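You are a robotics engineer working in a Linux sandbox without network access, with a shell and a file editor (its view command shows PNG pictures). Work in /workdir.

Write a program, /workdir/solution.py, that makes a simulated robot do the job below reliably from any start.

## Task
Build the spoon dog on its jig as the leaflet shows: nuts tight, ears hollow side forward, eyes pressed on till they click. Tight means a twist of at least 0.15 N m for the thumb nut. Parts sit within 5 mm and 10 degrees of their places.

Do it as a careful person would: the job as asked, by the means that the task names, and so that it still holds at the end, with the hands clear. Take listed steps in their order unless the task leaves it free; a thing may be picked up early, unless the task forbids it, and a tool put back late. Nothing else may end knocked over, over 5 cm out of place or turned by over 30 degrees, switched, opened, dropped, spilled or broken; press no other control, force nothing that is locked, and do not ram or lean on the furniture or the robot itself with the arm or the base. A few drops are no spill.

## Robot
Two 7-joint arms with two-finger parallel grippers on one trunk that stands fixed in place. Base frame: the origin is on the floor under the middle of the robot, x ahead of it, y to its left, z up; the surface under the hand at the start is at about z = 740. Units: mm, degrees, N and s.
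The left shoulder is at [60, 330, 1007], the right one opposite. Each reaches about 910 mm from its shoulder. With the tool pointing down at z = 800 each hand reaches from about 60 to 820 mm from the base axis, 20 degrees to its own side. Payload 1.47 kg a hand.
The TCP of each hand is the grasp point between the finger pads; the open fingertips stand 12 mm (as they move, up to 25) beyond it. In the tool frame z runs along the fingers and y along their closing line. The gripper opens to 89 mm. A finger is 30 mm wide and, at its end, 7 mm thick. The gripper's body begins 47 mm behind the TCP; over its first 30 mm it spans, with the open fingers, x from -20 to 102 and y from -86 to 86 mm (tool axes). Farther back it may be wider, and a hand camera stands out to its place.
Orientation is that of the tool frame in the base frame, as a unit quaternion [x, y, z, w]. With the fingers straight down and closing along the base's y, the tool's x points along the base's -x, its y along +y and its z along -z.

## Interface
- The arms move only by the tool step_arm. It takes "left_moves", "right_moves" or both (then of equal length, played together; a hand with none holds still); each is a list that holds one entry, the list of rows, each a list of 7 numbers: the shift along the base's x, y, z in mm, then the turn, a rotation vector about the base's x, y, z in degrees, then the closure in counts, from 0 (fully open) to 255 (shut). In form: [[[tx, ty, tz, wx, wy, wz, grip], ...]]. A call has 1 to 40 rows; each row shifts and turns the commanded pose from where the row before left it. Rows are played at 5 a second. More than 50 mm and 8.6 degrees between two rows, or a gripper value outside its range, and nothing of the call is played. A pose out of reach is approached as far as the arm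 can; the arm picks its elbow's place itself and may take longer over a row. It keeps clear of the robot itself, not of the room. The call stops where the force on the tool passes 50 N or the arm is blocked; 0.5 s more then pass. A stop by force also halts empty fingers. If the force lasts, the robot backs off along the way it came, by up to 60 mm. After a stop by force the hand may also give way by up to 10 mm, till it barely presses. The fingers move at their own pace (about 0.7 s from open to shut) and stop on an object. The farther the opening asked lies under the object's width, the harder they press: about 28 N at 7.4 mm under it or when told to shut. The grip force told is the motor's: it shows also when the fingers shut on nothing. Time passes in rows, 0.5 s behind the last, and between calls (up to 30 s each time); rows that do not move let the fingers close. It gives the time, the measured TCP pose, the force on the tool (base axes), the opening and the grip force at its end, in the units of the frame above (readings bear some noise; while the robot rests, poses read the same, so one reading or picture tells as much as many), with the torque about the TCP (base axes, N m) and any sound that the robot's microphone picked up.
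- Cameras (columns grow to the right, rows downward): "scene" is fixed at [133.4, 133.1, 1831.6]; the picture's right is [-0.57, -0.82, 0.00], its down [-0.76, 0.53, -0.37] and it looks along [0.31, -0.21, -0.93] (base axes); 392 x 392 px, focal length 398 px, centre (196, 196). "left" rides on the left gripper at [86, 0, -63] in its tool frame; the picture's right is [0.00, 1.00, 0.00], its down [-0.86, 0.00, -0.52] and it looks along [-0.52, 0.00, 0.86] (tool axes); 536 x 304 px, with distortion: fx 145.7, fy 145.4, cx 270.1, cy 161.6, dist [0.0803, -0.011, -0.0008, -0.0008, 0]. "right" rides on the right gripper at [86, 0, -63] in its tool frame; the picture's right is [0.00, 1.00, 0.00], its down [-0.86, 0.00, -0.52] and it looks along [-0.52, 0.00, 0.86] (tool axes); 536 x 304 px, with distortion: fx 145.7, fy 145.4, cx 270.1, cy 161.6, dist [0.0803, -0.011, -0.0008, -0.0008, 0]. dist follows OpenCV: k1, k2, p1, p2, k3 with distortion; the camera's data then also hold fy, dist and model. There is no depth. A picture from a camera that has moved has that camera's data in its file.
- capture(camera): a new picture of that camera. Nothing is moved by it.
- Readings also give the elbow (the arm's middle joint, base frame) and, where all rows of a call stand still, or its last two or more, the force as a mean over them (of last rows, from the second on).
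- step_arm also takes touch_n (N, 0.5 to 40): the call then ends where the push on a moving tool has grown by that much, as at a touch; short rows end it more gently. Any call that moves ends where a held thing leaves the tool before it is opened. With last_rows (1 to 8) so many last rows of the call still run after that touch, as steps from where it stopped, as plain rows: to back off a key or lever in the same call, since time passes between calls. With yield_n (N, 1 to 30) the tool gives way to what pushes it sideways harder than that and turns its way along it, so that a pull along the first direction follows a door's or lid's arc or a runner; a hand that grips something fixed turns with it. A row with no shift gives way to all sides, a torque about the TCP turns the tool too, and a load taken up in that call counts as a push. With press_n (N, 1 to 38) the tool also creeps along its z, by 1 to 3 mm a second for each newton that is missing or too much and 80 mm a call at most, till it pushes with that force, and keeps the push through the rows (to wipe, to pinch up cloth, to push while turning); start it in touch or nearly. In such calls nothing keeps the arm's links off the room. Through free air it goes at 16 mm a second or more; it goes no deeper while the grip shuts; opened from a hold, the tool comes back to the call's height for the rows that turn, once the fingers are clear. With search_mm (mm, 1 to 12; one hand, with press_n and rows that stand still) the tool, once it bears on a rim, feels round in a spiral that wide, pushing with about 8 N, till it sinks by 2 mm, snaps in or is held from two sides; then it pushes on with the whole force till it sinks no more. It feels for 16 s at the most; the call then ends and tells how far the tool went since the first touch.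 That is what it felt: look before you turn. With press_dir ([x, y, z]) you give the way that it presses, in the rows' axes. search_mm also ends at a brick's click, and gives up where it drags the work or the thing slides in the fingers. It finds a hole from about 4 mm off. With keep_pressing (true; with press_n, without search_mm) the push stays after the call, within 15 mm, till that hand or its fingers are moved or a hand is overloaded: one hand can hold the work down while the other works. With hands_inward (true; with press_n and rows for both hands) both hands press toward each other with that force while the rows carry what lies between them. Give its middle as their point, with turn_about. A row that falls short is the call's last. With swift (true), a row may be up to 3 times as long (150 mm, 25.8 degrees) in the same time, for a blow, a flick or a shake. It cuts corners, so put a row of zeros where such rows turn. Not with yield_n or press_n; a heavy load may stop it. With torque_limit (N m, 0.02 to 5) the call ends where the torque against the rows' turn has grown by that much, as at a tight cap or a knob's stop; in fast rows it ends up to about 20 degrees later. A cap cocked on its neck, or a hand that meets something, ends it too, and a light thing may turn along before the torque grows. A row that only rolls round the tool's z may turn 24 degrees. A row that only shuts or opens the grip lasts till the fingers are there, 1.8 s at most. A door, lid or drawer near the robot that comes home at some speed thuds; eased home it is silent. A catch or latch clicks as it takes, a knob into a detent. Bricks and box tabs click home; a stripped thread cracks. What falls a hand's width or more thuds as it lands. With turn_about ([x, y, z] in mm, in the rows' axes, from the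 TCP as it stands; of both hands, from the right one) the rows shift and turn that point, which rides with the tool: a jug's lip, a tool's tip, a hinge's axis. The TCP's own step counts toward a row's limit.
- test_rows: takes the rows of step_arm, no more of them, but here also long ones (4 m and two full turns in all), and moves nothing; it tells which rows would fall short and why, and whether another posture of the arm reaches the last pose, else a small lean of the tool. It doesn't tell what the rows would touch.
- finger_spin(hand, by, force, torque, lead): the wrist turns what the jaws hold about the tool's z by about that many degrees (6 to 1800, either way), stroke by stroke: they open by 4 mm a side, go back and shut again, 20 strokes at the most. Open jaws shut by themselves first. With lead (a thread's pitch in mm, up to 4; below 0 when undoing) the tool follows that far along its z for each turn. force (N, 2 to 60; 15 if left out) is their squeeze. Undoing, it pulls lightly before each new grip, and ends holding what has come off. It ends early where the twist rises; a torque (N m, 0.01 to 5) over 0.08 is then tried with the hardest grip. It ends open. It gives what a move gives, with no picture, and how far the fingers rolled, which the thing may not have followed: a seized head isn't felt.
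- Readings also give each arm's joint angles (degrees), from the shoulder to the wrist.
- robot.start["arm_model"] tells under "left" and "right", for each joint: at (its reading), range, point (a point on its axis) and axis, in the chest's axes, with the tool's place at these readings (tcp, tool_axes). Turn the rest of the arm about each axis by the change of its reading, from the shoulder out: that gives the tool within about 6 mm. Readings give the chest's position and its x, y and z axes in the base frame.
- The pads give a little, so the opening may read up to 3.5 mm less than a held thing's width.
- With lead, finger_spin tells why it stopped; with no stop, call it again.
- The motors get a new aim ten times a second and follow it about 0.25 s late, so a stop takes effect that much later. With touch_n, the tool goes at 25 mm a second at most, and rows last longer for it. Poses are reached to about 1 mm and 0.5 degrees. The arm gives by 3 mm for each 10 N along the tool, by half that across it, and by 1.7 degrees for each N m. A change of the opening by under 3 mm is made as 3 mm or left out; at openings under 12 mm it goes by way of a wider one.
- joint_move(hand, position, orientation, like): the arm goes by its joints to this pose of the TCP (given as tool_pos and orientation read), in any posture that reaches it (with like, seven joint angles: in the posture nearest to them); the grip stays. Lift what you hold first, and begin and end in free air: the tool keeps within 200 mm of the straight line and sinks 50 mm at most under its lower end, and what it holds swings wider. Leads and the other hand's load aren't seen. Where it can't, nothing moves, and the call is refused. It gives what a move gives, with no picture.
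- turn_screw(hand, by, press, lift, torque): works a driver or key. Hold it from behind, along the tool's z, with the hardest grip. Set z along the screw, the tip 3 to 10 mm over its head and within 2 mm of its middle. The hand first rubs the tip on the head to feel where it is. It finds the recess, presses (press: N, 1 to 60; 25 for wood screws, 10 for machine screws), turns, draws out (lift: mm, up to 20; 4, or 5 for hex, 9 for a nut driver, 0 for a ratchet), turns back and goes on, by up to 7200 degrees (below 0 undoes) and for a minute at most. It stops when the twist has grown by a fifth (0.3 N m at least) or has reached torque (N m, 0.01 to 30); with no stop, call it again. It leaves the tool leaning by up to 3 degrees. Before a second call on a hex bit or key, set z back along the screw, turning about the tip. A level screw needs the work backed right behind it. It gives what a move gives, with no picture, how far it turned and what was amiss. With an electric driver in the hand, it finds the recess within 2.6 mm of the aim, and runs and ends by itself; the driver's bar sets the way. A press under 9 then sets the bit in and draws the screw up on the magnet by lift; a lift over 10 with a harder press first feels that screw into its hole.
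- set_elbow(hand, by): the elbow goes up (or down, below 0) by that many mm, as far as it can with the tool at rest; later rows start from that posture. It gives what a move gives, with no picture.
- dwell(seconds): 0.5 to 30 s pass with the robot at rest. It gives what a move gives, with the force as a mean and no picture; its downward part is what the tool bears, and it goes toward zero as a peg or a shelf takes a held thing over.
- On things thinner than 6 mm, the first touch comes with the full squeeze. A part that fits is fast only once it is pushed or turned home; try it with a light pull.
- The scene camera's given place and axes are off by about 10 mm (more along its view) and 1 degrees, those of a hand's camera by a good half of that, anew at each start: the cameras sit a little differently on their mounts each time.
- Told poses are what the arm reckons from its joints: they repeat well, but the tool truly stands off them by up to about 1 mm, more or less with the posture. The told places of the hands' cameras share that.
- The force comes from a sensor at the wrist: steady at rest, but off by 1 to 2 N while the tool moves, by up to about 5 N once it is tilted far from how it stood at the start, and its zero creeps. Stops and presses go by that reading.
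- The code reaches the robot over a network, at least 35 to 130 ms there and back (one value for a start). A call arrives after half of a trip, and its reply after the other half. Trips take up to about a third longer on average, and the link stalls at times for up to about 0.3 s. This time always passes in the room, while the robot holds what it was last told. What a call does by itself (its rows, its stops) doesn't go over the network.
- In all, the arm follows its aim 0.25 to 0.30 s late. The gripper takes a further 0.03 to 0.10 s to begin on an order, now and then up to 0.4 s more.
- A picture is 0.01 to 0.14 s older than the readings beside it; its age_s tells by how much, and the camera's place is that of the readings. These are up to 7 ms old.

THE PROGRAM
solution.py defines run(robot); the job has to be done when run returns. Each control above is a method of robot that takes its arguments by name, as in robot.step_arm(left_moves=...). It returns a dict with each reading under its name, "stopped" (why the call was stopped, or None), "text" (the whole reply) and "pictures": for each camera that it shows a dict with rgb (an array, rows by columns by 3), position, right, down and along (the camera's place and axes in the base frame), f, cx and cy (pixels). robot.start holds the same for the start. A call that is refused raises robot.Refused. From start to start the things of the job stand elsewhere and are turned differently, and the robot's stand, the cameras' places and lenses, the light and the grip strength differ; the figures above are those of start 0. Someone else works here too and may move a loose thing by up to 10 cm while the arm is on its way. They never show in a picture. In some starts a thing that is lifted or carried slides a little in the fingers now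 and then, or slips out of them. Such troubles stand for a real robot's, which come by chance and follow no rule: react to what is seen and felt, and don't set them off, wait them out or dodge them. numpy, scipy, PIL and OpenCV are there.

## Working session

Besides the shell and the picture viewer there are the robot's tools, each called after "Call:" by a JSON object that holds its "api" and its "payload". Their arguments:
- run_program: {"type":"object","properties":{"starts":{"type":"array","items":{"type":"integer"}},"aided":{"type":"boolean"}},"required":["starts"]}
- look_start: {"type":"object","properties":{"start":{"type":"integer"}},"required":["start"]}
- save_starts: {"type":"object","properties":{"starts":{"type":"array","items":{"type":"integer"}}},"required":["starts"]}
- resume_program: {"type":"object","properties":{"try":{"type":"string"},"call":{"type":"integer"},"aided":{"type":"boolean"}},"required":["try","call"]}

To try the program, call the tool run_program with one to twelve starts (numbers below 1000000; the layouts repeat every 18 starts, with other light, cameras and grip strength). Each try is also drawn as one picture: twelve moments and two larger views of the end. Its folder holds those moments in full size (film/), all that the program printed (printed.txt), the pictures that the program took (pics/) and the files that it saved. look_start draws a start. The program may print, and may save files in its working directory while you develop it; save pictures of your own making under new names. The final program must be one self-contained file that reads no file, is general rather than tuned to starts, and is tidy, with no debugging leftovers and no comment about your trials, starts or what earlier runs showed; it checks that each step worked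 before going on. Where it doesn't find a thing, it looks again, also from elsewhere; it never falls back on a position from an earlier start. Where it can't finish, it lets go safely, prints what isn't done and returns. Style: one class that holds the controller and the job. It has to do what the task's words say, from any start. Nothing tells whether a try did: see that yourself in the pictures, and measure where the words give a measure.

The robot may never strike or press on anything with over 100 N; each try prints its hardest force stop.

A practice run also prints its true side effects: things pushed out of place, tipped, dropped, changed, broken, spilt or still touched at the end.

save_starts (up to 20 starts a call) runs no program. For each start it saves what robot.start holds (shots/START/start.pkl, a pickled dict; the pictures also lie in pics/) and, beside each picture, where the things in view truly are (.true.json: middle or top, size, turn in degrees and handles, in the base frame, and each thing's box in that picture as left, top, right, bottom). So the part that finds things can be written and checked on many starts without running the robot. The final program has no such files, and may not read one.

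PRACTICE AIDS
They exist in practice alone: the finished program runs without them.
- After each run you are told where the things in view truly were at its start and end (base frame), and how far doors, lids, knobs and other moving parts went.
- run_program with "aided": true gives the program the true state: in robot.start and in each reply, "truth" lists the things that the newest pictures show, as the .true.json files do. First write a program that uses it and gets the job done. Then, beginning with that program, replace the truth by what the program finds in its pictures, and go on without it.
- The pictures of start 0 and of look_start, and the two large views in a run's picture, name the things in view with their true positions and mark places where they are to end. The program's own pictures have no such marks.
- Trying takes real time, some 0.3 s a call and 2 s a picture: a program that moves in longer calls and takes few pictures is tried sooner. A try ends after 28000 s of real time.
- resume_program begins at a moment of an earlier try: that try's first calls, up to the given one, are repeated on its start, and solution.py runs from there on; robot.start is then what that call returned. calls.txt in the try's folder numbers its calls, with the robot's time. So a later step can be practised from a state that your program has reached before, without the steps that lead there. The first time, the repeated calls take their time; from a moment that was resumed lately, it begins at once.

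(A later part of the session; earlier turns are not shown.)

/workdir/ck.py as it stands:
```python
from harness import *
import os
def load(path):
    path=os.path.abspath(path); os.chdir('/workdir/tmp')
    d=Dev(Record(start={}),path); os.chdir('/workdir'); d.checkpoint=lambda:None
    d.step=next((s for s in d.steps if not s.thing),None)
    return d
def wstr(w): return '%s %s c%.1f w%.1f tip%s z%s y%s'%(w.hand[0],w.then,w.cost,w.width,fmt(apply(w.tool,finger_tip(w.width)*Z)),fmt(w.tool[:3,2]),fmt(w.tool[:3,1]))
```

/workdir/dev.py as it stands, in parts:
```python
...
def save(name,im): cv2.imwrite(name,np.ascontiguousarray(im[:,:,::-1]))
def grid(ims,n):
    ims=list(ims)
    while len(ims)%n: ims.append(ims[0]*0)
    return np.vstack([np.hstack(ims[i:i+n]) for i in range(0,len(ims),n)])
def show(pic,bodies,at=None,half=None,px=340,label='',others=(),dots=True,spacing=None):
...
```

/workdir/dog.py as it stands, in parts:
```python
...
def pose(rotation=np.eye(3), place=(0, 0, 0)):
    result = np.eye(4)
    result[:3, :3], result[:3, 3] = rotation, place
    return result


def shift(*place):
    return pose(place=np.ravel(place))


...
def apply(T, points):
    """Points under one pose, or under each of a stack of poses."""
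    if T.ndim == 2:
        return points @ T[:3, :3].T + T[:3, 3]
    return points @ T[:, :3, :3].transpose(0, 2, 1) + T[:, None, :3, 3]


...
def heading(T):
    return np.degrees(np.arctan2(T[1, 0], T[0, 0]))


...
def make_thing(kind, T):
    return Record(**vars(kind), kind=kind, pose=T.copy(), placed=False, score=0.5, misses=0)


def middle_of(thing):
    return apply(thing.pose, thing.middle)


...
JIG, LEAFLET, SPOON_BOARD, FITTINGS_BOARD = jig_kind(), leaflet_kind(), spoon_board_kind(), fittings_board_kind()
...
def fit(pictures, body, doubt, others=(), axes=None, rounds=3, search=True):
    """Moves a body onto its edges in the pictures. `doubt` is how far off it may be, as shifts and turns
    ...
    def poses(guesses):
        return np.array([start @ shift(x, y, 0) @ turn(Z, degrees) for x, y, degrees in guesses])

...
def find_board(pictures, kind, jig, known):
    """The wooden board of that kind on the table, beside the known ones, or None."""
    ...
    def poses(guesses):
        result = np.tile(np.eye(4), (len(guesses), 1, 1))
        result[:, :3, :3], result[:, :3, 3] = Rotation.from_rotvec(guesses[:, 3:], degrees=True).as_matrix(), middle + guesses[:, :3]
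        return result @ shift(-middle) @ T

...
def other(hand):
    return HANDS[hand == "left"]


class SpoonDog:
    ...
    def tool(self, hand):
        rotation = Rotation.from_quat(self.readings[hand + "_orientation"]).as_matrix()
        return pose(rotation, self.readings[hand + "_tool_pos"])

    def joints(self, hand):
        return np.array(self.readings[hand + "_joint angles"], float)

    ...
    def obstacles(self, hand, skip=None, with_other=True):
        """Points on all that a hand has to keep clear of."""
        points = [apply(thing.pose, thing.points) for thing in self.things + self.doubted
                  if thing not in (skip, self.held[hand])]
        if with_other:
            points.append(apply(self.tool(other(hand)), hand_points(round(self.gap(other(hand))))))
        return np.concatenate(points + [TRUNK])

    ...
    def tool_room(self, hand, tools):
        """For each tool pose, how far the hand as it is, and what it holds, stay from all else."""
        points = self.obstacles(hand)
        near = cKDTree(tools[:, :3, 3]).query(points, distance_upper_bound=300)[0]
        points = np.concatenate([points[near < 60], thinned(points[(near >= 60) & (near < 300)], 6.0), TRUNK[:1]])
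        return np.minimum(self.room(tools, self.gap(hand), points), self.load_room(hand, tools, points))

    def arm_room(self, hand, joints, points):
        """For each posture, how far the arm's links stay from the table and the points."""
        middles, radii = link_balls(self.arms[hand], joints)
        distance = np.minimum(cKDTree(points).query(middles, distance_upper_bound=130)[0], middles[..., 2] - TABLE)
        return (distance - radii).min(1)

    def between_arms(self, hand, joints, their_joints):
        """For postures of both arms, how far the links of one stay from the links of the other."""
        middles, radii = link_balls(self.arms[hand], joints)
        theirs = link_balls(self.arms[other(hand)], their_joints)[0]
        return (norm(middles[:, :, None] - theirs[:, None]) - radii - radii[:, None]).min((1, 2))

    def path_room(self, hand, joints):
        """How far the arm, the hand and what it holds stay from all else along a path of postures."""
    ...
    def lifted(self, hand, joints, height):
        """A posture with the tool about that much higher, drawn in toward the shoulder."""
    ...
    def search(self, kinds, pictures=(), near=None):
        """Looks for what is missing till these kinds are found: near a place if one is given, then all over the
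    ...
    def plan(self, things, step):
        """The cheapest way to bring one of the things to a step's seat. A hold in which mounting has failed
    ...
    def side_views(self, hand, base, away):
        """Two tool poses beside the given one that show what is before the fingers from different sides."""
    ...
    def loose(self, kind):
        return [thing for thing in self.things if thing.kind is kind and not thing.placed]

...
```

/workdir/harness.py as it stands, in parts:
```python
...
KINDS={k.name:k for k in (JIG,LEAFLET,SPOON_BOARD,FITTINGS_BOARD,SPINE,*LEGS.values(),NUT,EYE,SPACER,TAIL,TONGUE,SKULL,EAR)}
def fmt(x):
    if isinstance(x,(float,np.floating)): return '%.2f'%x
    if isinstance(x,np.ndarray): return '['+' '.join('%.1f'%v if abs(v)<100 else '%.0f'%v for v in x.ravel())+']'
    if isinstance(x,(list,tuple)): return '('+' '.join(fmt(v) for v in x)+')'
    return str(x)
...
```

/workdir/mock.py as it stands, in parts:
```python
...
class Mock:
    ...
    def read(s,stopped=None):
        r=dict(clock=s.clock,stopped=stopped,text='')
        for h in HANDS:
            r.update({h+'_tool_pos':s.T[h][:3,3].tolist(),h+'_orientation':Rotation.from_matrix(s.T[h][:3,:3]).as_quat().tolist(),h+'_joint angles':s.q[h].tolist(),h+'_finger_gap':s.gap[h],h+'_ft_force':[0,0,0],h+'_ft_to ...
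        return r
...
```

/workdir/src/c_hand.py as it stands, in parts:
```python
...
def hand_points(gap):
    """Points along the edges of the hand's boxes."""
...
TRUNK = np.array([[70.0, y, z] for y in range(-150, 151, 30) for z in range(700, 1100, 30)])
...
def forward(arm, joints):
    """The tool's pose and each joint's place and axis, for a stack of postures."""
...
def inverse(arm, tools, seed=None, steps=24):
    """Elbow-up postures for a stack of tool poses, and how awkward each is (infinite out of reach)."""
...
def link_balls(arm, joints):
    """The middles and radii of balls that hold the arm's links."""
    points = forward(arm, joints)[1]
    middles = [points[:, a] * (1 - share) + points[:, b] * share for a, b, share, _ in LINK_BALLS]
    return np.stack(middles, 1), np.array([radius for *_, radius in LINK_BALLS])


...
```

```bash
cd /workdir; for s in 0 1 4 5 9 10; do echo "--- s$s"; grep -a "TROUBLE\|Error" runs/021_start$s/log.txt | sed 's/ t[0-9]* c[0-9]*//; s/TROUBLE//' | cut -c1-130 | head -24; done
```

```text
--- s0
[108 p38]  the right front leg slipped out of the fingers
--- s1
[84 p29]  the spine slipped out of the fingers
[118 p39]  the fingers met something at the spine
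[211 p65]  the right hind leg slipped out of the fingers
[299 p100]  no right hind leg is to be seen
[342 p116]  no right hind leg is to be seen
[385 p132]  no right hind leg is to be seen
--- s4
[117 p38]  no clear way for the right hand
[117 p38]  no clear way for the right hand
[118 p38]  no clear way for the right hand
[119 p38]  no clear way for the right hand
[119 p38]  no clear way for the right hand
[120 p38]  no clear way for the right hand
[121 p38]  no clear way for the right hand
[121 p38]  no clear way for the right hand
[122 p38]  no clear way for the right hand
[123 p38]  no clear way for the right hand
[123 p38]  no clear way for the right hand
[124 p38]  no clear way for the right hand
[125 p38]  no clear way for the right hand
[125 p38]  no clear way for the right hand
[126 p38]  no clear way for the right hand
[127 p38]  no clear way for the right hand
[127 p38]  no clear way for the right hand
--- s5
[224 p69]  the left hind leg slipped out of the fingers
[245 p79]  no room for the fingers at the left hind leg
[257 p82]  the fingers didn't close on the left hind leg
[282 p92]  the left hind leg slipped out of the fingers
[354 p120]  the fingers didn't close on the left hind leg
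[387 p133]  the fingers didn't close on the left hind leg
[413 p143]  the fingers didn't close on the left hind leg
[451 p159]  the fingers didn't close on the left hind leg
[524 p181]  the spacer isn't where it was
[582 p205]  the spacer isn't where it was
[1065 p350]  the right ear has come off
[1065 p350]  no way to bring the right ear to its place
[1065 p350]  no way to bring the right ear to its place
[1065 p350]  no way to bring the right ear to its place
--- s9
[117 p38]  the spine slipped out of the fingers
[179 p56]  the fingers didn't close on the right front leg
[479 p141]  the tongue stays 5.2 mm off its seat
[479 p141]  no way to bring the tongue to its place
[479 p141]  no way to bring the tongue to its place
[479 p141]  no way to bring the tongue to its place
--- s10
[196 p60]  the left front leg stays 18.3 mm off its seat
[197 p60]  the left front leg slipped out of the fingers
[222 p70]  the left front leg slipped out of the fingers
[273 p92]  the left hand didn't get where it was sent: it fell short
[274 p92]  the left front leg slipped out of the fingers
[399 p138]  the spine isn't as it should be
[406 p141]  the spine isn't as it should be
[444 p149]  the fingers didn't close on the left front leg
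[485 p162]  the spine isn't as it should be
[491 p163]  the left hand didn't get where it was sent: it fell short
[493 p163]  the left hand didn't get where it was sent: it fell short
[508 p167]  the left front leg isn't where it was
[545 p180]  the spine isn't as it should be
[551 p183]  the spine isn't as it should be
[592 p194]  the spine isn't as it should be
[598 p197]  the spine isn't as it should be
[632 p205]  the fingers didn't close on the left front leg
```

```bash
cd /workdir && for s in 0 5 9 10; do echo "--- s$s"; grep -a "in after" runs/021_start$s/log.txt | sed 's/^\[[^]]*\] *in after//' | tr '\n' ';' | cut -c1-900; echo; done
```

```text
--- s0
 1 spine [-0.0 0.3 1.8]; 1 right front leg [-0.5 0.4 22.7]; 1 right hind leg [0.1 -0.2 21.3]; 1 left front leg [-0.3 0.5 14.2]; 1 left hind leg [-0.2 -0.3 13.5]; 1 shoulder spacer [-0.1 0.4 6.6]; 1 hip spacer [0.3 0.7 6.5]; 1 shoulder nut [0.2 0.5 5.2]; 3 hip nut [-2.0 -0.2 3.9]; 1 tail [-0.3 -0.1 3.3]; 1 tongue [0.7 -0.0 17.3]; 1 skull [0.6 -0.7 9.4]; 1 neck nut [-0.1 0.3 8.9]; 1 left eye [-0.3 -0.3 1.9]; 8 right eye [-2.4 -0.3 0.8]; 7 left ear [-0.4 0.1 3.8]; 6 right ear [-1.7 -0.3 4.9];

--- s5
 1 spine [0.0 -0.1 6.0]; 3 right front leg [-0.3 -1.5 22.1]; 1 right hind leg [0.1 -0.3 21.5]; 1 left front leg [-0.2 0.4 14.1]; 5 left hind leg [1.4 -2.3 14.7]; 1 shoulder spacer [0.1 0.1 6.9]; 5 hip spacer [-0.0 -2.0 6.5]; 1 shoulder nut [0.0 0.9 5.4]; 1 hip nut [-0.4 -0.1 4.6]; 1 tail [-0.5 0.3 3.9]; 1 tongue [-0.1 0.1 15.8]; 1 skull [0.3 -0.4 10.0]; 1 neck nut [0.2 0.2 5.9]; 1 left eye [-0.1 -0.1 1.8]; 1 right eye [0.1 0.1 1.0]; 1 left ear [-0.1 -0.5 3.7]; 2 right ear [-0.8 -1.4 6.0];

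--- s9
 1 spine [0.7 -0.6 2.2]; 1 right front leg [-0.5 0.6 22.9]; 1 right hind leg [-0.1 0.8 23.0]; 1 left front leg [-0.0 0.1 13.2]; 1 left hind leg [0.1 -0.5 14.5]; 1 shoulder spacer [-0.1 0.0 5.7]; 1 hip spacer [0.7 0.1 6.8]; 1 shoulder nut [-0.1 0.4 6.0]; 1 hip nut [-0.5 0.2 9.0]; 1 tail [0.0 -0.0 3.5]; 1 tongue [-0.2 0.5 16.6];

--- s10
 1 spine [-0.2 0.1 2.0]; 1 right front leg [-0.2 -0.0 21.8]; 1 right hind leg [0.7 0.1 22.5]; 1 left front leg [-0.1 -0.7 18.5];
```

```bash
cd /workdir && echo S1; W=150 X="====\|--- mount" ./lg 021_start1 196 14; echo S10;  W=150 X="====\|--- mount" ./lg 021_start10 165 52; echo S9;  W=150 X="====\|--- mount" ./lg 021_start9 452 24
```

```text
S1
[198 p62] inspect right front leg 0.62 294 [0.1 -0.4 0.0] [0.2 0.2 -1.0]
[198 p62] way right hind leg right mount 4.47 width 15.70 tip [-8.1 -8.1 97.0] z [-0.0 -0.0 -1.0] leans (0 0)
[206 p65] locate right hind leg 0.68 was 0.69 [-1.1 -0.1 -0.3 0.2 0.2 -0.1]
[208 p65] at grasp right hind leg [0.2 0.1 -0.1] False
[209 p65] closed 14.80 for 15.70 (0.10 -1.00 -0.10)
[211 p65] stopped step_arm stopped in row 4 (right hand): the held thing left the tool; the commanded pose is now the measured one
[211 p65] TROUBLE the right hind leg slipped out of the fingers
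[212 p65] heard thud, thud, thud
[219 p69] found ()
[249 p81] found ()
[249 p81] found ()
[249 p81] found ()
[261 p85] absent eye 0.37 0.83
[261 p85] found ()
S10
[171 p57] locate left front leg 0.68 was 0.64 [-0.4 -0.4 -0.8 -0.2 -0.1 0.2]
[173 p57] at grasp left front leg [0.6 -0.0 0.7] False
[174 p57] closed 2.50 for 2.40 (0.60 0.90 0.80)
[181 p60] in hand left front leg (0.32 0.42) 705 [-0.8 3.6 5.8] [-3.4 0.5 -2.4]
[181 p60]    truth [0.8 -2.8 17.3] tilt 4.02 2
[181 p60] align spine 0.62 1511 [0.5 0.8 -0.1 -0.0 0.0 0.1]
[184 p60]   peck [0.0 0.0] [-0.1 -0.7 18.5]
[184 p60]   in after 1 left front leg [-0.1 -0.7 18.5]
[185 p60]   down [0.1 -0.7 18.6] True (0.40 -0.80 0.80)
[186 p60]   down [0.5 -0.9 18.8] True (0.40 -0.70 0.70)
[187 p60]   down [0.6 -0.6 18.8] True (-0.10 -0.70 1.00)
[188 p60]   down [0.4 -1.3 18.7] True (0.40 -0.80 0.70)
[189 p60]   search [0.4 -2.1 18.5]
[191 p60]   down [-0.4 -0.7 18.6] True (2.00 -1.00 1.00)
[192 p60]   down [0.2 -0.6 18.8] True (1.60 -1.00 1.30)
[193 p60]   down [-0.3 -0.9 18.6] True (2.00 -1.00 1.20)
[194 p60]   search [-0.1 -1.6 18.4]
[196 p60] TROUBLE the left front leg stays 18.3 mm off its seat
[197 p60] stopped step_arm stopped in row 5 (left hand): the held thing left the tool; the commanded pose is now the measured one
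[197 p60] TROUBLE the left front leg slipped out of the fingers
[205 p64] found ((left front leg 0.68 [633 253 807]))
[211 p67] closely left front leg 0.68 0.66 [633 253 807] up [-0.0 0.0 1.0] moved 0.17
[211 p67]    truth [0.6 0.3 0.4] tilt 0.21 0
[211 p67] way left front leg left mount 4.79 width 15.70 tip [0.0 -0.0 105] z [0.0 -0.0 -1.0] leans (0 0)
[218 p70] locate left front leg 0.64 was 0.66 [0.6 -0.4 -0.9 -0.1 -0.0 -0.0]
[220 p70] at grasp left front leg [0.8 0.1 0.1] False
[221 p70] closed 14.80 for 15.70 (-0.10 0.50 0.10)
[222 p70] stopped step_arm stopped in row 9 (left hand): the held thing left the tool; the commanded pose is now the measured one
[222 p70] TROUBLE the left front leg slipped out of the fingers
[230 p74] found ()
[255 p86] found ((left front leg 0.70 [630 264 811]))
[262 p89] closely left front leg 0.70 0.59 [631 263 812] up [-0.1 0.1 1.0] moved 1.45
[262 p89]    truth [2.5 -1.4 0.8] tilt 9.04 7
[262 p89] way left front leg left mount 7.55 width 15.70 tip [-8.1 8.1 105] z [0.0 -0.0 -1.0] leans (9 0)
[269 p92] locate left front leg 0.66 was 0.59 [-0.2 0.6 -0.3 0.0 -1.4 0.8]
[271 p92] at grasp left front leg [0.5 -0.1 -0.3] False
[272 p92] closed 14.80 for 15.70 (-0.20 0.30 -0.20)
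[273 p92] TROUBLE the left hand didn't get where it was sent: it fell short
[274 p92] stopped step_arm stopped in row 4 (left hand): the held thing left the tool; the commanded pose is now the measured one
[274 p92] TROUBLE the left front leg slipped out of the fingers
[282 p96] absent nut 0.42 0.73
[282 p96] found ()
[307 p108] found ((nut 0.67 [512 21.0 759]))
[334 p117] found ()
[361 p126] found ((left front leg 0.31 [646 265 808]))
[370 p129] closely nut 0.67 0.71 [512 21.0 759] up [0.0 -0.0 1.0] moved 0.33
[370 p129]    truth [0.4 0.0 -0.1] tilt 0.10 0
[379 p132] closely left front leg 0.31 0.32 [644 266 808] up [-0.0 0.0 1.0] moved 2.15
[379 p132]    truth [3.4 2.9 -12.0] tilt 1.28 6
[379 p132] way left front leg left mount 9.27 width 15.70 tip [3.5 6.1 105] z [-0.0 -0.0 -1.0] leans (1 0)
[387 p135] locate left front leg 0.36 was 0.32 [2.9 -5.6 -1.4 -0.6 -0.8 -1.3]
[389 p135] at grasp left front leg [-0.7 0.2 -1.0] False
S9
[454 p138] locate tongue 0.54 was 0.49 [-0.0 -0.9 1.4 -1.2 -0.7 -0.6]
[456 p138] at grasp tongue [-1.2 -0.0 -0.4] False
[457 p138] closed 6.10 for 5.00 (0.10 0.10 0.60)
[464 p141] in hand tongue (0.57 0.50) 489 [-1.3 -0.5 -1.2] [1.0 -4.4 0.9]
[464 p141]    truth [0.5 0.7 2.5] tilt 4.56 1
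[464 p141] align spine 0.60 688 [-1.6 -0.2 0.3 -0.0 0.0 -0.5]
[467 p141]   peck [0.0 0.0] [-0.2 0.5 16.6]
[467 p141]   in after 1 tongue [-0.2 0.5 16.6]
[468 p141]   down [-0.1 0.5 5.3] True (-0.20 0.30 0.90)
[469 p141]   down [0.2 0.6 5.3] True (-0.20 0.10 1.00)
[470 p141]   down [0.1 0.6 5.3] True (-0.30 0.20 1.40)
[471 p141]   down [0.2 0.6 5.3] True (-0.10 0.20 1.40)
[472 p141]   search [0.1 0.1 5.3]
[474 p141]   down [-0.3 -0.2 5.5] True (1.20 2.50 1.10)
[475 p141]   down [-0.3 -0.1 5.4] True (1.20 2.40 1.00)
[476 p141]   down [-0.2 -0.1 5.3] True (0.90 2.70 1.50)
[477 p141]   search [0.8 -0.4 5.1]
[479 p141] TROUBLE the tongue stays 5.2 mm off its seat
[479 p141] TROUBLE no way to bring the tongue to its place
[479 p141] TROUBLE no way to bring the tongue to its place
[479 p141] TROUBLE no way to bring the tongue to its place
[479 p141] END
```

```bash
cd /workdir && W=140 X="====\|--- mount\|stopped\|peck\|down\|at grasp" ./lg 021_start5 210 64; echo ...; W=150 X="====\|--- mount" ./lg 021_start5 950 30
```

```text
[213 p66] inspect left front leg 0.56 369 [0.7 1.4 -0.7] [-0.3 -0.0 -1.3]
[213 p66] way left hind leg right mount 4.60 width 15.70 tip [-8.1 8.1 105] z [0.0 -0.0 -1.0] leans (0 0)
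[220 p69] locate left hind leg 0.60 was 0.57 [-0.2 -0.0 -0.8 0.1 0.1 0.7]
[223 p69] closed 14.90 for 15.70 (0.30 -0.40 0.20)
[224 p69] TROUBLE the left hind leg slipped out of the fingers
[232 p73] found ((left hind leg 0.60 [487 -326 769]))
[238 p76] closely left hind leg 0.60 0.49 [486 -327 769] up [-0.3 -0.9 0.3] moved 0.90
[238 p76]    truth [-0.8 0.3 -0.3] tilt 71.67 72
[245 p79] locate left hind leg 0.51 was 0.49 [-0.3 0.1 -3.4 -0.7 0.2 0.4]
[245 p79] TROUBLE no room for the fingers at the left hind leg
[245 p79] way left hind leg right pass 17.83 width 13.40 tip [-9.9 -26.5 84.9] z [0.0 0.9 0.5] leans (50)
[252 p82] locate left hind leg 0.56 was 0.49 [-0.2 -0.2 3.3 0.5 -0.1 1.6]
[255 p82] closed 5.70 for 13.40 (0.00 -1.00 1.60)
[257 p82] TROUBLE the fingers didn't close on the left hind leg
[265 p86] found ((left hind leg 0.56 [486 -329 767]))
[271 p89] closely left hind leg 0.56 0.48 [485 -329 766] up [-0.0 -1.0 0.3] moved 2.04
[271 p89]    truth [-1.3 0.6 -0.1] tilt 73.69 74
[278 p92] locate left hind leg 0.56 was 0.48 [-0.2 -1.5 -1.8 -0.9 -0.2 -0.1]
[281 p92] closed 14.90 for 15.70 (0.20 -0.70 0.10)
[282 p92] TROUBLE the left hind leg slipped out of the fingers
[291 p96] absent eye 0.39 0.67
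[291 p96] found ()
[291 p96] found ((eye 0.61 [407 -61.0 746]))
[316 p108] found ()
[316 p108] found ()
[316 p108] found ()
[323 p110] closely eye 0.61 0.65 [407 -57.4 747] up [0.0 -0.0 1.0] moved 8.06
[323 p110]    truth [-0.4 -0.4 0.5] tilt 0.09 0
[335 p114] found ((left hind leg 0.68 [414 -122 766]))
[342 p117] closely left hind leg 0.68 0.51 [413 -122 766] up [-0.0 -1.0 0.1] moved 1.23
[342 p117]    truth [0.1 0.0 -0.0] tilt 85.64 85
[342 p117] way left hind leg right mount 9.75 width 13.40 tip [-9.9 -29.2 64.4] z [0.0 0.7 -0.7] leans (41 45)
[349 p120] locate left hind leg 0.42 was 0.51 [-0.5 0.3 -1.4 0.1 0.0 0.8]
[352 p120] closed 5.90 for 13.40 (-0.60 -0.50 1.80)
[354 p120] TROUBLE the fingers didn't close on the left hind leg
[362 p124] absent tail 0.28 0.56
[362 p124] absent ear 0.15 0.52
[362 p124] absent ear 0.17 0.56
[362 p124] absent spacer 0.19 0.59
[362 p124] absent spacer 0.28 0.61
[362 p124] found ((left hind leg 0.54 [414 -123 766]) (ear 0.44 [441 -281 781]))
[368 p127] closely left hind leg 0.54 0.47 [414 -123 766] up [0.0 -1.0 0.1] moved 1.59
[368 p127]    truth [-0.0 0.4 0.0] tilt 85.86 85
[374 p130] closely ear 0.44 0.23 [444 -286 779] up [0.1 -0.0 1.0] moved 6.04
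[374 p130]    truth [7.1 -68.5 -2.4] tilt 4.12 8
[374 p130] way left hind leg left mount 10.12 width 13.40 tip [-9.9 -29.2 64.4] z [0.0 0.7 -0.7] leans (41 45)
[382 p133] locate left hind leg 0.61 was 0.47 [-0.6 1.6 -0.6 0.9 -0.0 1.3]
[385 p133] closed 5.90 for 13.40 (-2.00 -0.40 1.10)
[387 p133] TROUBLE the fingers didn't close on the left hind leg
[396 p137] found ((left hind leg 0.54 [413 -125 766]))
[402 p140] closely left hind leg 0.54 0.46 [413 -124 766] up [-0.0 -1.0 0.1] moved 1.74
[402 p140]    truth [-0.6 0.4 0.2] tilt 85.85 85
[402 p140] way left hind leg right mount 11.25 width 13.40 tip [-9.9 -29.2 64.4] z [0.0 0.7 -0.7] leans (41 45)
[408 p143] locate left hind leg 0.43 was 0.46 [-0.7 0.7 -1.5 0.1 0.2 0.9]
[411 p143] closed 5.90 for 13.40 (-0.30 -0.30 1.90)
[413 p143] TROUBLE the fingers didn't close on the left hind leg
[421 p147] found ((left hind leg 0.53 [413 -125 766]) (ear 0.48 [466 -153 779]) (spacer 0.42 [470 -198 759]))
[427 p150] closely left hind leg 0.53 0.47 [413 -124 766] up [-0.0 -1.0 0.1] moved 1.63
[427 p150]    truth [0.4 0.7 0.2] tilt 85.92 85
[433 p153] closely ear 0.48 0.45 [434 -164 781] up [0.1 0.1 1.0] moved 33.24
[433 p153]    truth [0.2 0.3 0.3] tilt 9.44 9
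[439 p156] closely spacer 0.42 0.27 [468 -201 759] up [-0.6 -0.7 -0.4] moved 3.97
[439 p156]    truth [21.5 124 0.4] tilt 113.24 0
[439 p156] way left hind leg left mount 11.53 width 13.40 tip [-9.9 -29.2 64.4] z [0.0 0.7 -0.7] leans (41 45)
...
[951 p311] in hand ear (0.57 0.62) 132 [1.1 -0.2 1.3] [5.7 -0.8 3.0]
[951 p311]    truth [0.7 0.4 -1.8] tilt 6.80 2
[951 p311] align skull 0.54 484 [0.2 0.4 -2.0 -0.7 0.7 -0.2]
[954 p311]   peck [0.0 0.0] [0.3 0.2 12.5]
[956 p311]   peck [-0.8 -0.6] [-0.8 -1.4 6.0]
[956 p311]   in after 2 right ear [-0.8 -1.4 6.0]
[957 p311]   down [-1.4 -2.1 -1.9] True (0.70 -2.20 -0.50)
[958 p311] heard thud
[963 p313] inspect right ear 0.24 88 [-1.0 -1.5 0.6] [2.8 2.0 0.0]
[972 p316] inspect right ear 0.32 276 [-0.4 3.7 0.9] [-1.1 -1.8 -2.4]
[982 p320] found ()
[1007 p332] found ()
[1014 p334] survey no clear way for the left hand
[1015 p334] survey no clear way for the left hand
[1016 p334] survey no clear way for the left hand
[1017 p334] survey no clear way for the left hand
[1018 p334] survey no clear way for the left hand
[1019 p334] survey no clear way for the left hand
[1020 p334] survey no clear way for the left hand
[1020 p334] found ()
[1021 p334] survey no clear way for the left hand
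[1022 p334] survey no clear way for the left hand
[1023 p334] survey no clear way for the left hand
[1024 p334] survey no clear way for the left hand
[1025 p334] survey no clear way for the left hand
[1026 p334] survey no clear way for the left hand
[1027 p334] survey no clear way for the left hand
[1028 p334] survey no clear way for the left hand
[1029 p334] survey no clear way for the left hand
[1029 p334] found ()
```

```bash
cd /workdir && cat > tmp/sl.py <<'E'
import re,glob,sys
for f in sorted(sum((glob.glob(f'/workdir/runs/{r}_start*/log.txt') for r in sys.argv[1:]),[])):
    L=open(f).read().split('\n'); C={int(l.split()[0]):l for l in open(f.replace('log.txt','calls.log'))}
    for i,l in enumerate(L):
        if 'TROUBLE' in l and 'slipped' in l:
            n=int(l[1:].split()[0]); name=l.split('the ')[1].split(' slipped')[0]
            w=[x for x in L[:i] if ' way ' in x][-1]; cl=[x for x in L[:i] if ' closed ' in x][-1]; nc=int(cl[1:].split()[0]); hand='left' if re.search(r'left (mount|pass|set)',w) else 'right'
            pos=lambda k:[round(float(v)) for v in re.search(hand+r'_tool_pos\W+([-\d., ]+)\]',C[k]).group(1).split(',')]
            fd=[x for x in L[i:] if 'found' in x and name in x][:1]; to=re.search(name+r' [\d.]+ \[([^\]]*)\]',fd[0]).group(1) if fd else None
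            t=lambda x:int(x.split()[1][1:])
            print(f.split('/')[-2][:3],f.split('start')[1].split('/')[0],name,'w',re.search(r'width (\S+)',w).group(1),'tip',re.search(r'tip (\[.*?\])',w).group(1),'calls',n-nc,'dt',t(l)-t(cl),'from',pos(nc),'d',[a-b for a,b in zip(pos(n),pos(nc))],'to',to)
E
python3 tmp/sl.py 015 021; grep -a "^21[01] " runs/021_start1/calls.log | cut -c1-900
```

```text
015 0 spine w 5.80 tip [0.0 6.4 19.5] calls 1 dt 2 from [429, 194, 770] d [-1, 0, 44] to 431 185 759
015 0 left hind leg w 15.70 tip [8.0 8.0 108] calls 3 dt 6 from [744, -376, 872] d [-143, 151, 161] to 597 -123 756
015 0 left hind leg w 15.70 tip [-8.1 8.1 105] calls 3 dt 5 from [347, 96, 868] d [5, -4, 134] to 376 28.0 765
015 0 tail w 2.60 tip [24.2 -0.0 65.0] calls 2 dt 4 from [399, -303, 838] d [13, 17, 126] to 391 -331 760
015 10 right hind leg w 15.70 tip [-8.1 -8.1 96.0] calls 1 dt 2 from [657, 6, 861] d [0, 0, 30] to 645 38.0 791
015 10 left hind leg w 15.70 tip [2.4 4.2 99.0] calls 2 dt 8 from [853, -124, 860] d [-203, 164, 159] to 764 -63.0 758
210 step_arm {} "clock: 412.0\nleft_tool_pos: [353.0, 465.7, 1087.8]\nleft_orientation: [0.801, 0.598, 0.003, -0.002]\nleft_ft_force: [0.4, -0.4, 0.2]\nleft_ft_torque: [0.04, 0.05, -0.02]\nleft_finger_gap: 24.0\nleft_gripper_force: 0.0\nleft_joint angles: [-30.3, -30.3, 4.1, 125.1, 1.8, 84.9, 46.6]\nleft_elbow: [-26.8, 275.1, 1286.0]\nright_tool_pos: [718.4, -218.5, 906.7]\nright_orientation: [0.436, 0.9, -0.003, -0.001]\nright_ft_force: [-0.1, -0.3, -0.3]\nright_ft_torque: [0.05, -0.03, 0.0]\nright_finger_gap: 14.8\nright_gripper_force: 27.7\nright_joint angles: [156.4, -71.5, -94.7, 58.3, -71.9, 96.0, -93.4]\nright_elbow: [337.1, -394.0, 1095.8]\nright joints allow a turn about the tool's z of: [270.0, -80.0]\nchest position: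 [0.1, -0.1, 1006.9]\nchest axes: [[1.0, 0.0, 0.0], [0.0, 1.0, 0.0], [0.0, 0.0, 1.0]]"
211 step_arm {} "clock: 414.1\nleft_tool_pos: [353.1, 465.7, 1087.8]\nleft_orientation: [0.801, 0.598, 0.002, -0.002]\nleft_ft_force: [0.1, -0.7, 0.6]\nleft_ft_torque: [0.08, 0.03, -0.03]\nleft_finger_gap: 24.0\nleft_gripper_force: 0.0\nleft_joint angles: [-30.3, -30.3, 4.2, 125.1, 1.8, 84.9, 46.6]\nleft_elbow: [-26.0, 275.0, 1285.9]\nright_tool_pos: [720.5, -241.4, 1015.6]\nright_orientation: [0.556, 0.826, 0.091, 0.022]\nright_ft_force: [-0.5, -0.6, 0.0]\nright_ft_torque: [0.07, -0.07, -0.02]\nright_finger_gap: 0.0\nright_gripper_force: 23.1\nright_joint angles: [147.5, -64.7, -87.3, 61.9, -66.6, 93.3, -79.2]\nright_elbow: [310.9, -428.0, 1135.1]\nright joints allow a turn about the tool's z of: [260.0, -90.0]\nchest position: [0.1, -0.1, 1006.9]\nchest axes: [[1.0, 0.0, 0.0], [0.0, 1.0, 0.0], [0.0, 0.0, 1.0]]\nstopped in row 4 (right hand): the held thing left the tool; the commanded Traceback (most recent call last):
  File "/workdir/tmp/sl.py", line 11, in <module>
    print(f.split('/')[-2][:3],f.split('start')[1].split('/')[0],name,'w',re.search(r'width (\S+)',w).group(1),'tip',re.search(r'tip (\[.*?\])',w).group(1),'calls',n-nc,'dt',t(l)-t(cl),'from',pos(nc),'d',[a-b for a,b in zip(pos(n),pos(nc))],'to',to)
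                                                                                                                                                                                                                                ~~~^^^
  File "/workdir/tmp/sl.py", line 8, in <lambda>
    pos=lambda k:[round(float(v)) for v in re.search(hand+r'_tool_pos\W+([-\d., ]+)\]',C[k]).group(1).split(',')]
                                                                                       ~^^^
KeyError: 671
```

```bash
cd /workdir && export OPENBLAS_NUM_THREADS=1 OMP_NUM_THREADS=1; W=150 ./lg 021_start4 112 5;  ls runs/021_start4/c*.pkl | tr '\n' ' '; sed -n 100,160p src/c_hand.py | sed -n 28,58p; cat > tmp/q1.py <<'E'
from ck import *
d=load('runs/021_start4/c117.pkl'); st=d.step; t=d.loose(st.kind)[0]; d.note=lambda *w:None
w=d.plan([t],st); print(wstr(w),fmt(middle_of(t)),'jig',fmt(d.jig.pose[:3,3]))
h=w.hand; T=w.poses[0]@w.tool; print(fmt(T[:3,3]),fmt(T[:3,2]),fmt(T[:3,0]))
d.readings[h+'_finger_gap']=24.
base=T@shift(0,0,-60); v=d.side_views(h,base,-T[:3,2])[0]; print('view',fmt(v[:3,3]))
g,a=inverse(d.arms[h],v[None]); print(fmt(g),a,fmt(d.joints(h)))
print('room at goal',d.path_room(h,g),d.tool_room(h,v[None]),d.arm_room(h,g,d.obstacles(h)), 'start',d.path_room(h,d.joints(h)[None]))
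for k in (50,120,200): q=d.lifted(h,g[0],k); print(k,fmt(q),fmt(forward(d.arms[h],q[None])[0][0][:3,3]),d.path_room(h,q[None]))
P=np.linspace(d.joints(h),g[0],15); print(fmt(d.path_room(h,P)),fmt(d.arm_room(h,P,d.obstacles(h))))
E
./py tmp/q1.py
```

```text
[117 p38] inspect spine 0.59 1149 [0.3 0.6 0.7] [1.6 -0.1 -0.0]
[117 p38] way right front leg right pass 14.68 width 2.40 tip [1.9 18.6 60.2] z [0.0 -0.9 -0.5] leans (60)
[117 p38] TROUBLE no clear way for the right hand
[117 p38] way right front leg right pass 14.79 width 2.40 tip [1.4 20.4 68.9] z [0.0 -0.9 -0.5] leans (60)
[117 p38] TROUBLE no clear way for the right hand
runs/021_start4/c117.pkl runs/021_start4/c118.pkl runs/021_start4/c119.pkl runs/021_start4/c120.pkl runs/021_start4/c121.pkl runs/021_start4/c122.pkl runs/021_start4/c123.pkl runs/021_start4/c124.pkl runs/021_start4/c125.pkl runs/021_start4/c126.pkl runs/021_start4/c127.pkl runs/021_start4/c69.pkl runs/021_start4/c81.pkl runs/021_start4/c96.pkl def inverse(arm, tools, seed=None, steps=24):
    """Elbow-up postures for a stack of tool poses, and how awkward each is (infinite out of reach)."""
    low, high = arm.limits.copy()
    low[3] = 32
    if seed is None:
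        wrist = tools[:, :3, 3] - 250 * tools[:, :3, 2] - arm.point[0]
        seed = np.tile([0.0, 10, 0, 105, 0, 60, 0], (len(tools), 1))
        seed[:, 0] = np.degrees(np.arctan2(wrist[:, 1], wrist[:, 0])) * arm.axis[0, 2]
    joints = np.array(np.broadcast_to(seed, (len(tools), 7)))
    for step in range(steps + 1):
        now, points, axes = forward(arm, joints)
        off = Rotation.from_matrix(tools[:, :3, :3] @ now[:, :3, :3].transpose(0, 2, 1)).as_rotvec()
        miss = np.hstack([(tools[:, :3, 3] - now[:, :3, 3]) / 300, off])[..., None]
        if step == steps:
            break
        gain = np.concatenate([np.cross(axes, now[:, None, :3, 3] - points) / 300, axes], 2)
        ease = -0.2 * ((2 * joints - low - high) / (high - low)) ** 9 - np.radians(joints) * [0, 0, 0.1, 0, 0.03, 0, 0]
        ease = ease[..., None] * (3 < step < steps - 5)
        firmness = gain.transpose(0, 2, 1) @ gain + 1e-3 * np.eye(6)
        change = (ease + gain @ np.linalg.solve(firmness, miss - gain.transpose(0, 2, 1) @ ease))[..., 0]
        roll = change[:, 6]
        change[:, :6] /= np.maximum(1, np.abs(change[:, :6]).max(1, keepdims=True) / 0.5)
        if step == 0:
            change[:, :6] *= np.abs(roll[:, None]) < 0.5
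        joints += np.degrees(change)
        joints[:, 6] = (joints[:, 6] + 180) % 360 - 180
        joints = np.clip(joints, low + 1, high - 1)
    room = np.minimum(joints - low, high - joints).min(1)
    awkward = 2 * (np.maximum(0, 30 - room) / 22) ** 2 + (joints[:, 2] / 60) ** 2 + (joints[:, 4] / 110) ** 2
    return joints, np.where((norm(miss[..., 0]) < 0.004) & (room > 8), awkward, np.inf)

r pass c14.7 w2.4 tip[1.9 18.6 60.2] z[0.0 -0.9 -0.5] y[-1.0 0.0 -0.1] [879 -126 791] jig [621 203 752]
[842 -128 812] [0.4 0.8 -0.5] [0.3 0.4 0.9]
view [847 -216 797]
[-10.1 76.9 18.2 42.1 50.9 53.8 -98.9] [1.9] [76.3 58.0 -37.6 61.9 7.4 48.8 54.6]
room at goal [25.] [25.] [77.1] start [-16.5]
50 [-14.9 59.8 19.7 65.5 55.5 49.9 -98.9] [812 -221 847] [25.]
120 [-18.7 42.6 19.9 83.5 60.1 50.6 -98.9] [764 -228 917] [25.]
200 [-22.0 25.6 19.2 96.6 62.9 55.3 -98.9] [708 -236 997] [25.]
[-16.5 1.7 4.2 -14.4 -25.2 -9.6 -10.0 -19.2 -24.5 -25.7 -22.6 -15.3 -3.7 11.9 25.0] [-28.5 -10.3 8.1 26.3 7.7 -12.7 7.2 31.2 -2.1 -27.1 -14.4 11.9 33.5 74.8 77.1]
```

```bash
cd /workdir && export OPENBLAS_NUM_THREADS=1 OMP_NUM_THREADS=1; cat > tmp/q2.py <<'E'
from ck import *
def why(d,h,q):
    m,r=link_balls(d.arms[h],q[None]); m=m[0]; o=[]
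    for t in d.things+[Record(name='other',pose=d.tool(other(h)),points=hand_points(30)),Record(name='trunk',pose=np.eye(4),points=TRUNK)]:
        c=cKDTree(apply(t.pose,t.points)).query(m)[0]-r
        if c.min()<5: o.append((t.name,int(c.argmin()),round(c.min()),fmt(m[c.argmin()])))
    print(h,fmt(q),'tool',fmt(forward(d.arms[h],q[None])[0][0][:3,3]),o,'between',d.between_arms(h,q[None],d.joints(other(h))[None]),'tool room',d.tool_room(h,forward(d.arms[h],q[None])[0]))
if __name__=='__main__':
    d=load('runs/021_start4/c117.pkl'); why(d,'right',d.joints('right')); why(d,'right',inverse(d.arms['right'],d.tool('right')[None])[0][0]); print(d.readings['right_elbow'])
    import glob
    d=load('runs/021_start5/c1065.pkl')
    for h in HANDS: why(d,h,d.joints(h))
E
./py tmp/q2.py; W=150 ./lg 021_start5 1030 8; sed -n 156,166p src/c_hand.py
```

```text
right [76.3 58.0 -37.6 61.9 7.4 48.8 54.6] tool [548 249 880] [('trunk', 2, -28, '[127 -151 1091]')] between [174.2] tool room [25.]
right [59.9 52.5 -7.3 61.1 -24.8 51.3 69.1] tool [548 248 881] [] between [186.3] tool room [25.]
[155.1, -75.0, 1127.0]
left [21.3 48.5 -18.2 59.2 27.6 88.6 -137] tool [657 145 892] [] between [462.9] tool room [25.]
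right [-14.2 -30.5 -7.9 125 -3.9 84.9 59.6] tool [353 -466 1088] [] between [462.9] tool room [25.]
[1038 p337] inspect tail 0.59 259 [-0.3 -1.5 -2.0] [-0.5 3.6 0.1]
[1045 p340] inspect left eye 0.85 42 [-1.3 0.2 -0.5] [0.3 0.3 -0.1]
[1045 p340] inspect right eye 0.81 51 [-0.7 1.0 -0.0] [0.1 -0.4 -0.3]
[1045 p340] inspect left ear 0.72 230 [0.4 -0.3 0.3] [-0.9 0.1 0.6]
[1045 p340] inspect right ear 0.31 210 [1.8 -0.2 2.5] [-5.8 -2.0 -8.2]
[1045 p340] inspect right ear 0.00 0 [0.0 0.0 0.0] [0.0 -0.0 -0.0]
[1051 p343] inspect right ear 0.33 282 [-0.2 3.2 3.6] [0.0 -0.6 1.6]
[1059 p347] found ((ear 0.43 [565 68.0 782]))
    return joints, np.where((norm(miss[..., 0]) < 0.004) & (room > 8), awkward, np.inf)


def link_balls(arm, joints):
    """The middles and radii of balls that hold the arm's links."""
    points = forward(arm, joints)[1]
    middles = [points[:, a] * (1 - share) + points[:, b] * share for a, b, share, _ in LINK_BALLS]
    return np.stack(middles, 1), np.array([radius for *_, radius in LINK_BALLS])


def rows_along(tools, grip, stride, swing=8.0):
```

```bash
cd /workdir && export OPENBLAS_NUM_THREADS=1 OMP_NUM_THREADS=1; cat >> ck.py <<'E'
def pic(run,i):
    p=pickle.load(open(f'/workdir/runs/{run}/p/{i}.pkl','rb')); p.load=p.load.astype(float); return p
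def world(p): return [make_thing(KINDS[n],T) for n,T in p.world]
E
cat > tmp/q3.py <<'E'
from ck import *
import dev
R='021_start5'
for i in (66,72,88,95,107,113,116,117,119,120,123):
    p=pic(R,i); print(i,p.n,[(x['name'],x['centre'],x['yaw']) for x in p.truth if 'ear' in x['name'] or 'board' in x['name']][:1],end='; ')
P=[pic(R,i) for i in range(120,124)]; W=world(P[-1]); b=[t for t in W if t.kind is FITTINGS_BOARD][0]
s=make_thing(b.kind,b.pose); print('\nrefit',fit(P,s,np.array([1.5,1.5,.5,.2,.2,1.]),[t for t in W if t is not b]),s.marks,fmt(b.pose[:3,3]),heading(b.pose))
n=find_board(P,b.kind,W[0],[t for t in W if t.slab and t is not b]); print(n and (n.score,fmt(n.pose[:3,3]),heading(n.pose)))
d=load('runs/021_start5/'+sorted(f for f in os.listdir('runs/021_start5') if f.startswith('c3'))[0]); print([(t.name,round(t.score,2)) for t in d.things if t.slab])
a=pic('021_start10',59); t=make_thing(KINDS['left front leg'],a.told@a.held['left'][1])
ims=[dev.show(pic(R,119),[b],np.array([414,-122,766.]),110,px=330),dev.show(P[0],[b],np.array([430,-180,766.]),130,px=330),dev.show(a,[t],middle_of(t),90,px=330)]
dev.save('tmp/v.png',dev.grid(ims,3))
E
./py tmp/q3.py
```

```text
66 216 [('spoon ear', [450.0, -175.0, 780.0], -90.0)]; 72 232 [('spoon ear', [450.0, -175.0, 780.0], -90.0)]; 88 271 [('spoon ear', [450.0, -175.0, 780.0], -90.0)]; 95 291 [('spoon ear', [450.0, -175.0, 780.0], -90.0)]; 107 316 [('spoon ear', [450.0, -175.0, 780.0], -90.0)]; 113 335 [('spoon ear', [434.0, -164.0, 781.0], -87.0)]; 116 342 [('spoon ear', [434.0, -164.0, 781.0], -87.0)]; 117 345 [('spoon ear', [434.0, -164.0, 781.0], -87.0)]; 119 349 [('spoon ear', [434.0, -164.0, 781.0], -87.0)]; 120 356 [('spoon ear', [434.0, -164.0, 781.0], -87.0)]; 123 362 [('spoon ear', [434.0, -164.0, 781.0], -87.0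)]; 
refit 0.6601826227929118 953 [419 -270 750] -89.92038909045398
(0.5806395952737496, '[412 -265 750]', np.float64(-86.94254184929659))
[('jig', 0.5), ('spoon board', 0.65), ('fittings board', 0.65)]
```

View /workdir/tmp/v.png

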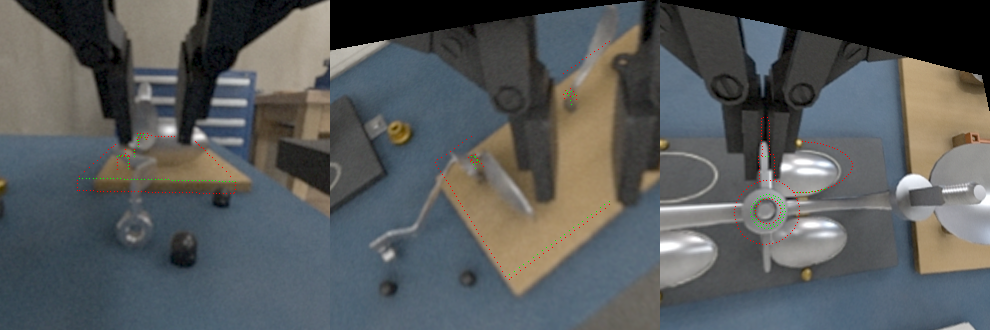

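```bash
cd /workdir && export OPENBLAS_NUM_THREADS=1 OMP_NUM_THREADS=1; cat > tmp/q3.py <<'E'
from ck import *
R='021_start5'
for i in (91,92,95,107,108,109,110,111,113):
    p=pic(R,i); print(i,p.n,p.hand,fmt(p.told[:3,3]),[(x['centre'],x['yaw'],x.get('tilt')) for x in p.truth if 'left hind' in x['name'] or 'ear' in x['name']][:2])
E
./py tmp/q3.py; W=170 X=zzz ./lg 021_start5 291 14
```

```text
91 278 right [407 -293 801] [([486.0, -330.0, 766.0], 77.0, 74), ([450.0, -175.0, 780.0], -90.0, 6)]
92 285 right [408 -410 877] [([421.0, -423.0, 805.0], 132.0, 7), ([450.0, -175.0, 780.0], -90.0, 6)]
95 291 right [403 -268 878] [([435.0, -269.0, 815.0], 150.0, 24), ([450.0, -175.0, 780.0], -90.0, 6)]
107 316 left [418 43.1 906] [([378.0, -450.0, 1017.0], 152.0, 27), ([450.0, -175.0, 780.0], -90.0, 6)]
108 319 right [426 -75.4 819] [([461.0, -124.0, 776.0], 53.0, 65), ([449.0, -170.0, 781.0], -90.0, 6)]
109 323 right [371 -91.0 807] [([413.0, -122.0, 766.0], 2.0, 85), ([434.0, -164.0, 781.0], -87.0, 11)]
110 326 left [492 4.9 877] [([413.0, -122.0, 766.0], 2.0, 85), ([434.0, -164.0, 781.0], -87.0, 11)]
111 329 left [625 16.6 896] [([413.0, -122.0, 766.0], 2.0, 85), ([434.0, -164.0, 781.0], -87.0, 11)]
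113 335 left [513 202 881] [([413.0, -122.0, 766.0], 2.0, 85), ([434.0, -164.0, 781.0], -87.0, 11)]
[291 p96] absent eye 0.39 0.67
[291 p96] found ()
[291 p96] found ((eye 0.61 [407 -61.0 746]))
[316 p108] found ()
[316 p108] found ()
[316 p108] found ()
[321 p109] stopped step_arm stopped in row 10 (right hand): the held thing left the tool; the commanded pose is now the measured one
[321 p109] survey the right hand didn't get where it was sent: stopped in row 10 (right hand): the held thing left the tool; the commanded pose is now the measured one
[323 p110] closely eye 0.61 0.65 [407 -57.4 747] up [0.0 -0.0 1.0] moved 8.06
[323 p110]    truth [-0.4 -0.4 0.5] tilt 0.09 0
[335 p114] found ((left hind leg 0.68 [414 -122 766]))
[342 p117] closely left hind leg 0.68 0.51 [413 -122 766] up [-0.0 -1.0 0.1] moved 1.23
[342 p117]    truth [0.1 0.0 -0.0] tilt 85.64 85
[342 p117] way left hind leg right mount 9.75 width 13.40 tip [-9.9 -29.2 64.4] z [0.0 0.7 -0.7] leans (41 45)
```

```bash
cd /workdir && for c in "5 224" "5 282" "5 283" "5 300" "0 108" "1 84" "9 117" "10 197" "10 222" "10 274"; do set -- $c; grep -a "^$2 " runs/021_start$1/calls.log | grep -o "_finger_gap: [0-9.]*\|stopped in row [0-9]*" | tr '\n' ' ' | sed 's/_finger_gap://g'; echo " <- $c"; done;  W=150 X="====\|--- mount\|peck\|down" ./lg 021_start9 108 20;  W=150 ./lg 021_start1 108 6
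```

```text
 17.3  0.0 stopped in row 7  <- 5 224
 17.3  5.1  <- 5 282
 17.3  5.1  <- 5 283
 17.3  2.4  <- 5 300
 14.0  0.0 stopped in row 4  <- 0 108
 0.0  88.8 stopped in row 8  <- 1 84
 19.4  0.0 stopped in row 8  <- 9 117
 0.0  14.0 stopped in row 5  <- 10 197
 0.0  14.0 stopped in row 9  <- 10 222
 0.0  14.0 stopped in row 4  <- 10 274
[109 p37] locate spine 0.72 was 0.55 [0.2 1.9 -0.1 0.5 -0.1 -0.4]
[111 p37] at grasp spine [-0.5 -0.0 -1.1] False
[112 p37] closed 6.10 for 5.80 (-0.40 0.20 0.20)
[117 p38] heard thud
[117 p38] stopped step_arm stopped in row 8 (right hand): the held thing left the tool; the commanded pose is now the measured one
[117 p38] TROUBLE the spine slipped out of the fingers
[128 p42] found ((spine 0.62 [622 -40.0 757]))
[137 p45] closely spine 0.62 0.70 [622 -41.6 757] up [-0.0 -1.0 0.3] moved 1.58
[137 p45]    truth [0.3 -2.6 0.8] tilt 75.05 75
[137 p45] way spine left mount 8.75 width 5.80 tip [0.0 5.9 26.3] z [0.0 1.0 -0.3] leans (0 75)
[146 p48] locate spine 0.65 was 0.70 [-1.7 1.6 0.1 -0.0 0.1 -0.2]
[148 p48] at grasp spine [-0.2 -0.6 0.4] False
[149 p48] closed 6.10 for 5.80 (-0.10 0.00 -0.10)
[157 p51] in hand spine (0.58 0.59) 1782 [0.7 -0.0 0.6] [-0.7 -0.6 -0.0]
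[157 p51]    truth [1.0 -0.6 0.7] tilt 0.94 1
[157 p51] align jig 0.65 494 [-0.4 1.1 0.7 -0.1 -0.0 -0.1]
[160 p51]   in after 1 spine [0.7 -0.6 2.2]
[167 p53] inspect spine 0.62 1121 [-0.5 -0.5 0.6] [-0.4 0.1 0.2]
[167 p53] way right front leg left mount 4.06 width 13.40 tip [0.0 25.4 81.0] z [0.0 -0.3 -1.0] leans (15 15)
[174 p56] locate right front leg 0.58 was 0.65 [1.3 0.5 0.3 -0.2 -0.2 0.1]
[115 p39] locate spine 0.60 was 0.57 [0.4 -1.7 -0.5 -0.4 -0.2 0.7]
[117 p39] at grasp spine [0.5 0.5 -3.9] True
[118 p39] TROUBLE the fingers met something at the spine
[130 p43] found ((spine 0.61 [539 278 762]))
[140 p46] closely spine 0.61 0.60 [538 278 762] up [-0.0 0.9 0.5] moved 0.37
[140 p46]    truth [0.4 -0.9 -0.1] tilt 61.87 61
```

```bash
cd /workdir && sed -n '10,25p;141,156p' src/e_fit.py; grep -n "look_at\|come_up_to\|measure_hold" src/*.py | cut -c1-150
```

```text
def make_picture(shot, hand, gap, mounts):
    """A hand camera's picture. `mounts` holds each camera's true pose on its tool, `slack` the tool's
    true pose in the told one."""
    axes = Rotation.from_matrix(np.column_stack([shot["right"], shot["down"], shot["along"]])).as_matrix()
    rgb = np.ascontiguousarray(shot["rgb"])
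    soft = cv2.GaussianBlur(rgb.astype(np.float32), (0, 0), 0.7)
    grain = float(np.median(norm(soft[::3, 2::3][:, :170] - soft[::3, :-2:3][:, :170]))) / 2
    return Record(hand=hand, rgb=rgb, grain=grain, gap=gap, mounts=mounts, slack=np.eye(4), load=np.zeros((0, 3, 3)),
                  told=pose(axes, shot["position"]) @ inv(MOUNT), focal=np.array([shot["f"], shot["fy"]]),
                  centre=np.array([shot["cx"], shot["cy"]]) - 0.5, dist=np.array(shot["dist"], float))


def camera(picture):
    return picture.told @ picture.slack @ picture.mounts[picture.hand]


def observe(picture, body, faces, reach, spacing=2.0):
    """The marks of a body's edges that the triangles (in the camera's axes) don't hide."""
    marks = outline(picture, body.mesh, body.pose, spacing)
    marks = some(marks, ~hidden(marks.points + 0.2 * marks.outward, faces))
    return edge_marks(picture, marks, reach) if len(marks.points) else None


def screens(picture, bodies, pads=True):
    """The triangles of the bodies and of the camera's own fingers and their load, in the camera's axes."""
    view = inv(camera(picture))
    faces = [apply(view @ body.pose, body.mesh.faces) for body in bodies]
    riding = np.concatenate([finger_screen(picture.gap, pads), picture.load])
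    return np.concatenate(faces + [apply(inv(picture.mounts[picture.hand]), riding)])


def leverage(marks, frame):
src/h_robot.py:251:    def look_at(self, hand, target, wish, distance, yaw=None, margin=20.0):
src/h_robot.py:297:                pictures.append(self.look_at(hand, middle_of(self.jig) - 40 * Z, np.multiply(wish, [1, side, 1]), 235,
src/h_robot.py:320:                        pictures.append(self.look_at(hand, spot, wish, distance))
src/j_job.py:17:    def come_up_to(self, hand, target, away, short):
src/j_job.py:55:        T = self.locate(self.come_up_to(hand, T @ way.tool, -(T @ way.tool)[:3, 2], short), thing, T)
src/j_job.py:98:    def measure_hold(self, hand, pictures):
src/j_job.py:121:        self.measure_hold(hand, [self.picture(hand)])
src/j_job.py:143:            self.measure_hold(hand, [self.picture(hand)])
src/j_job.py:269:        pictures = self.come_up_to(hand, way.poses[-1] @ inv(thing.in_hand), Z, step.entry + 9)
src/j_job.py:270:        self.measure_hold(hand, pictures)
```

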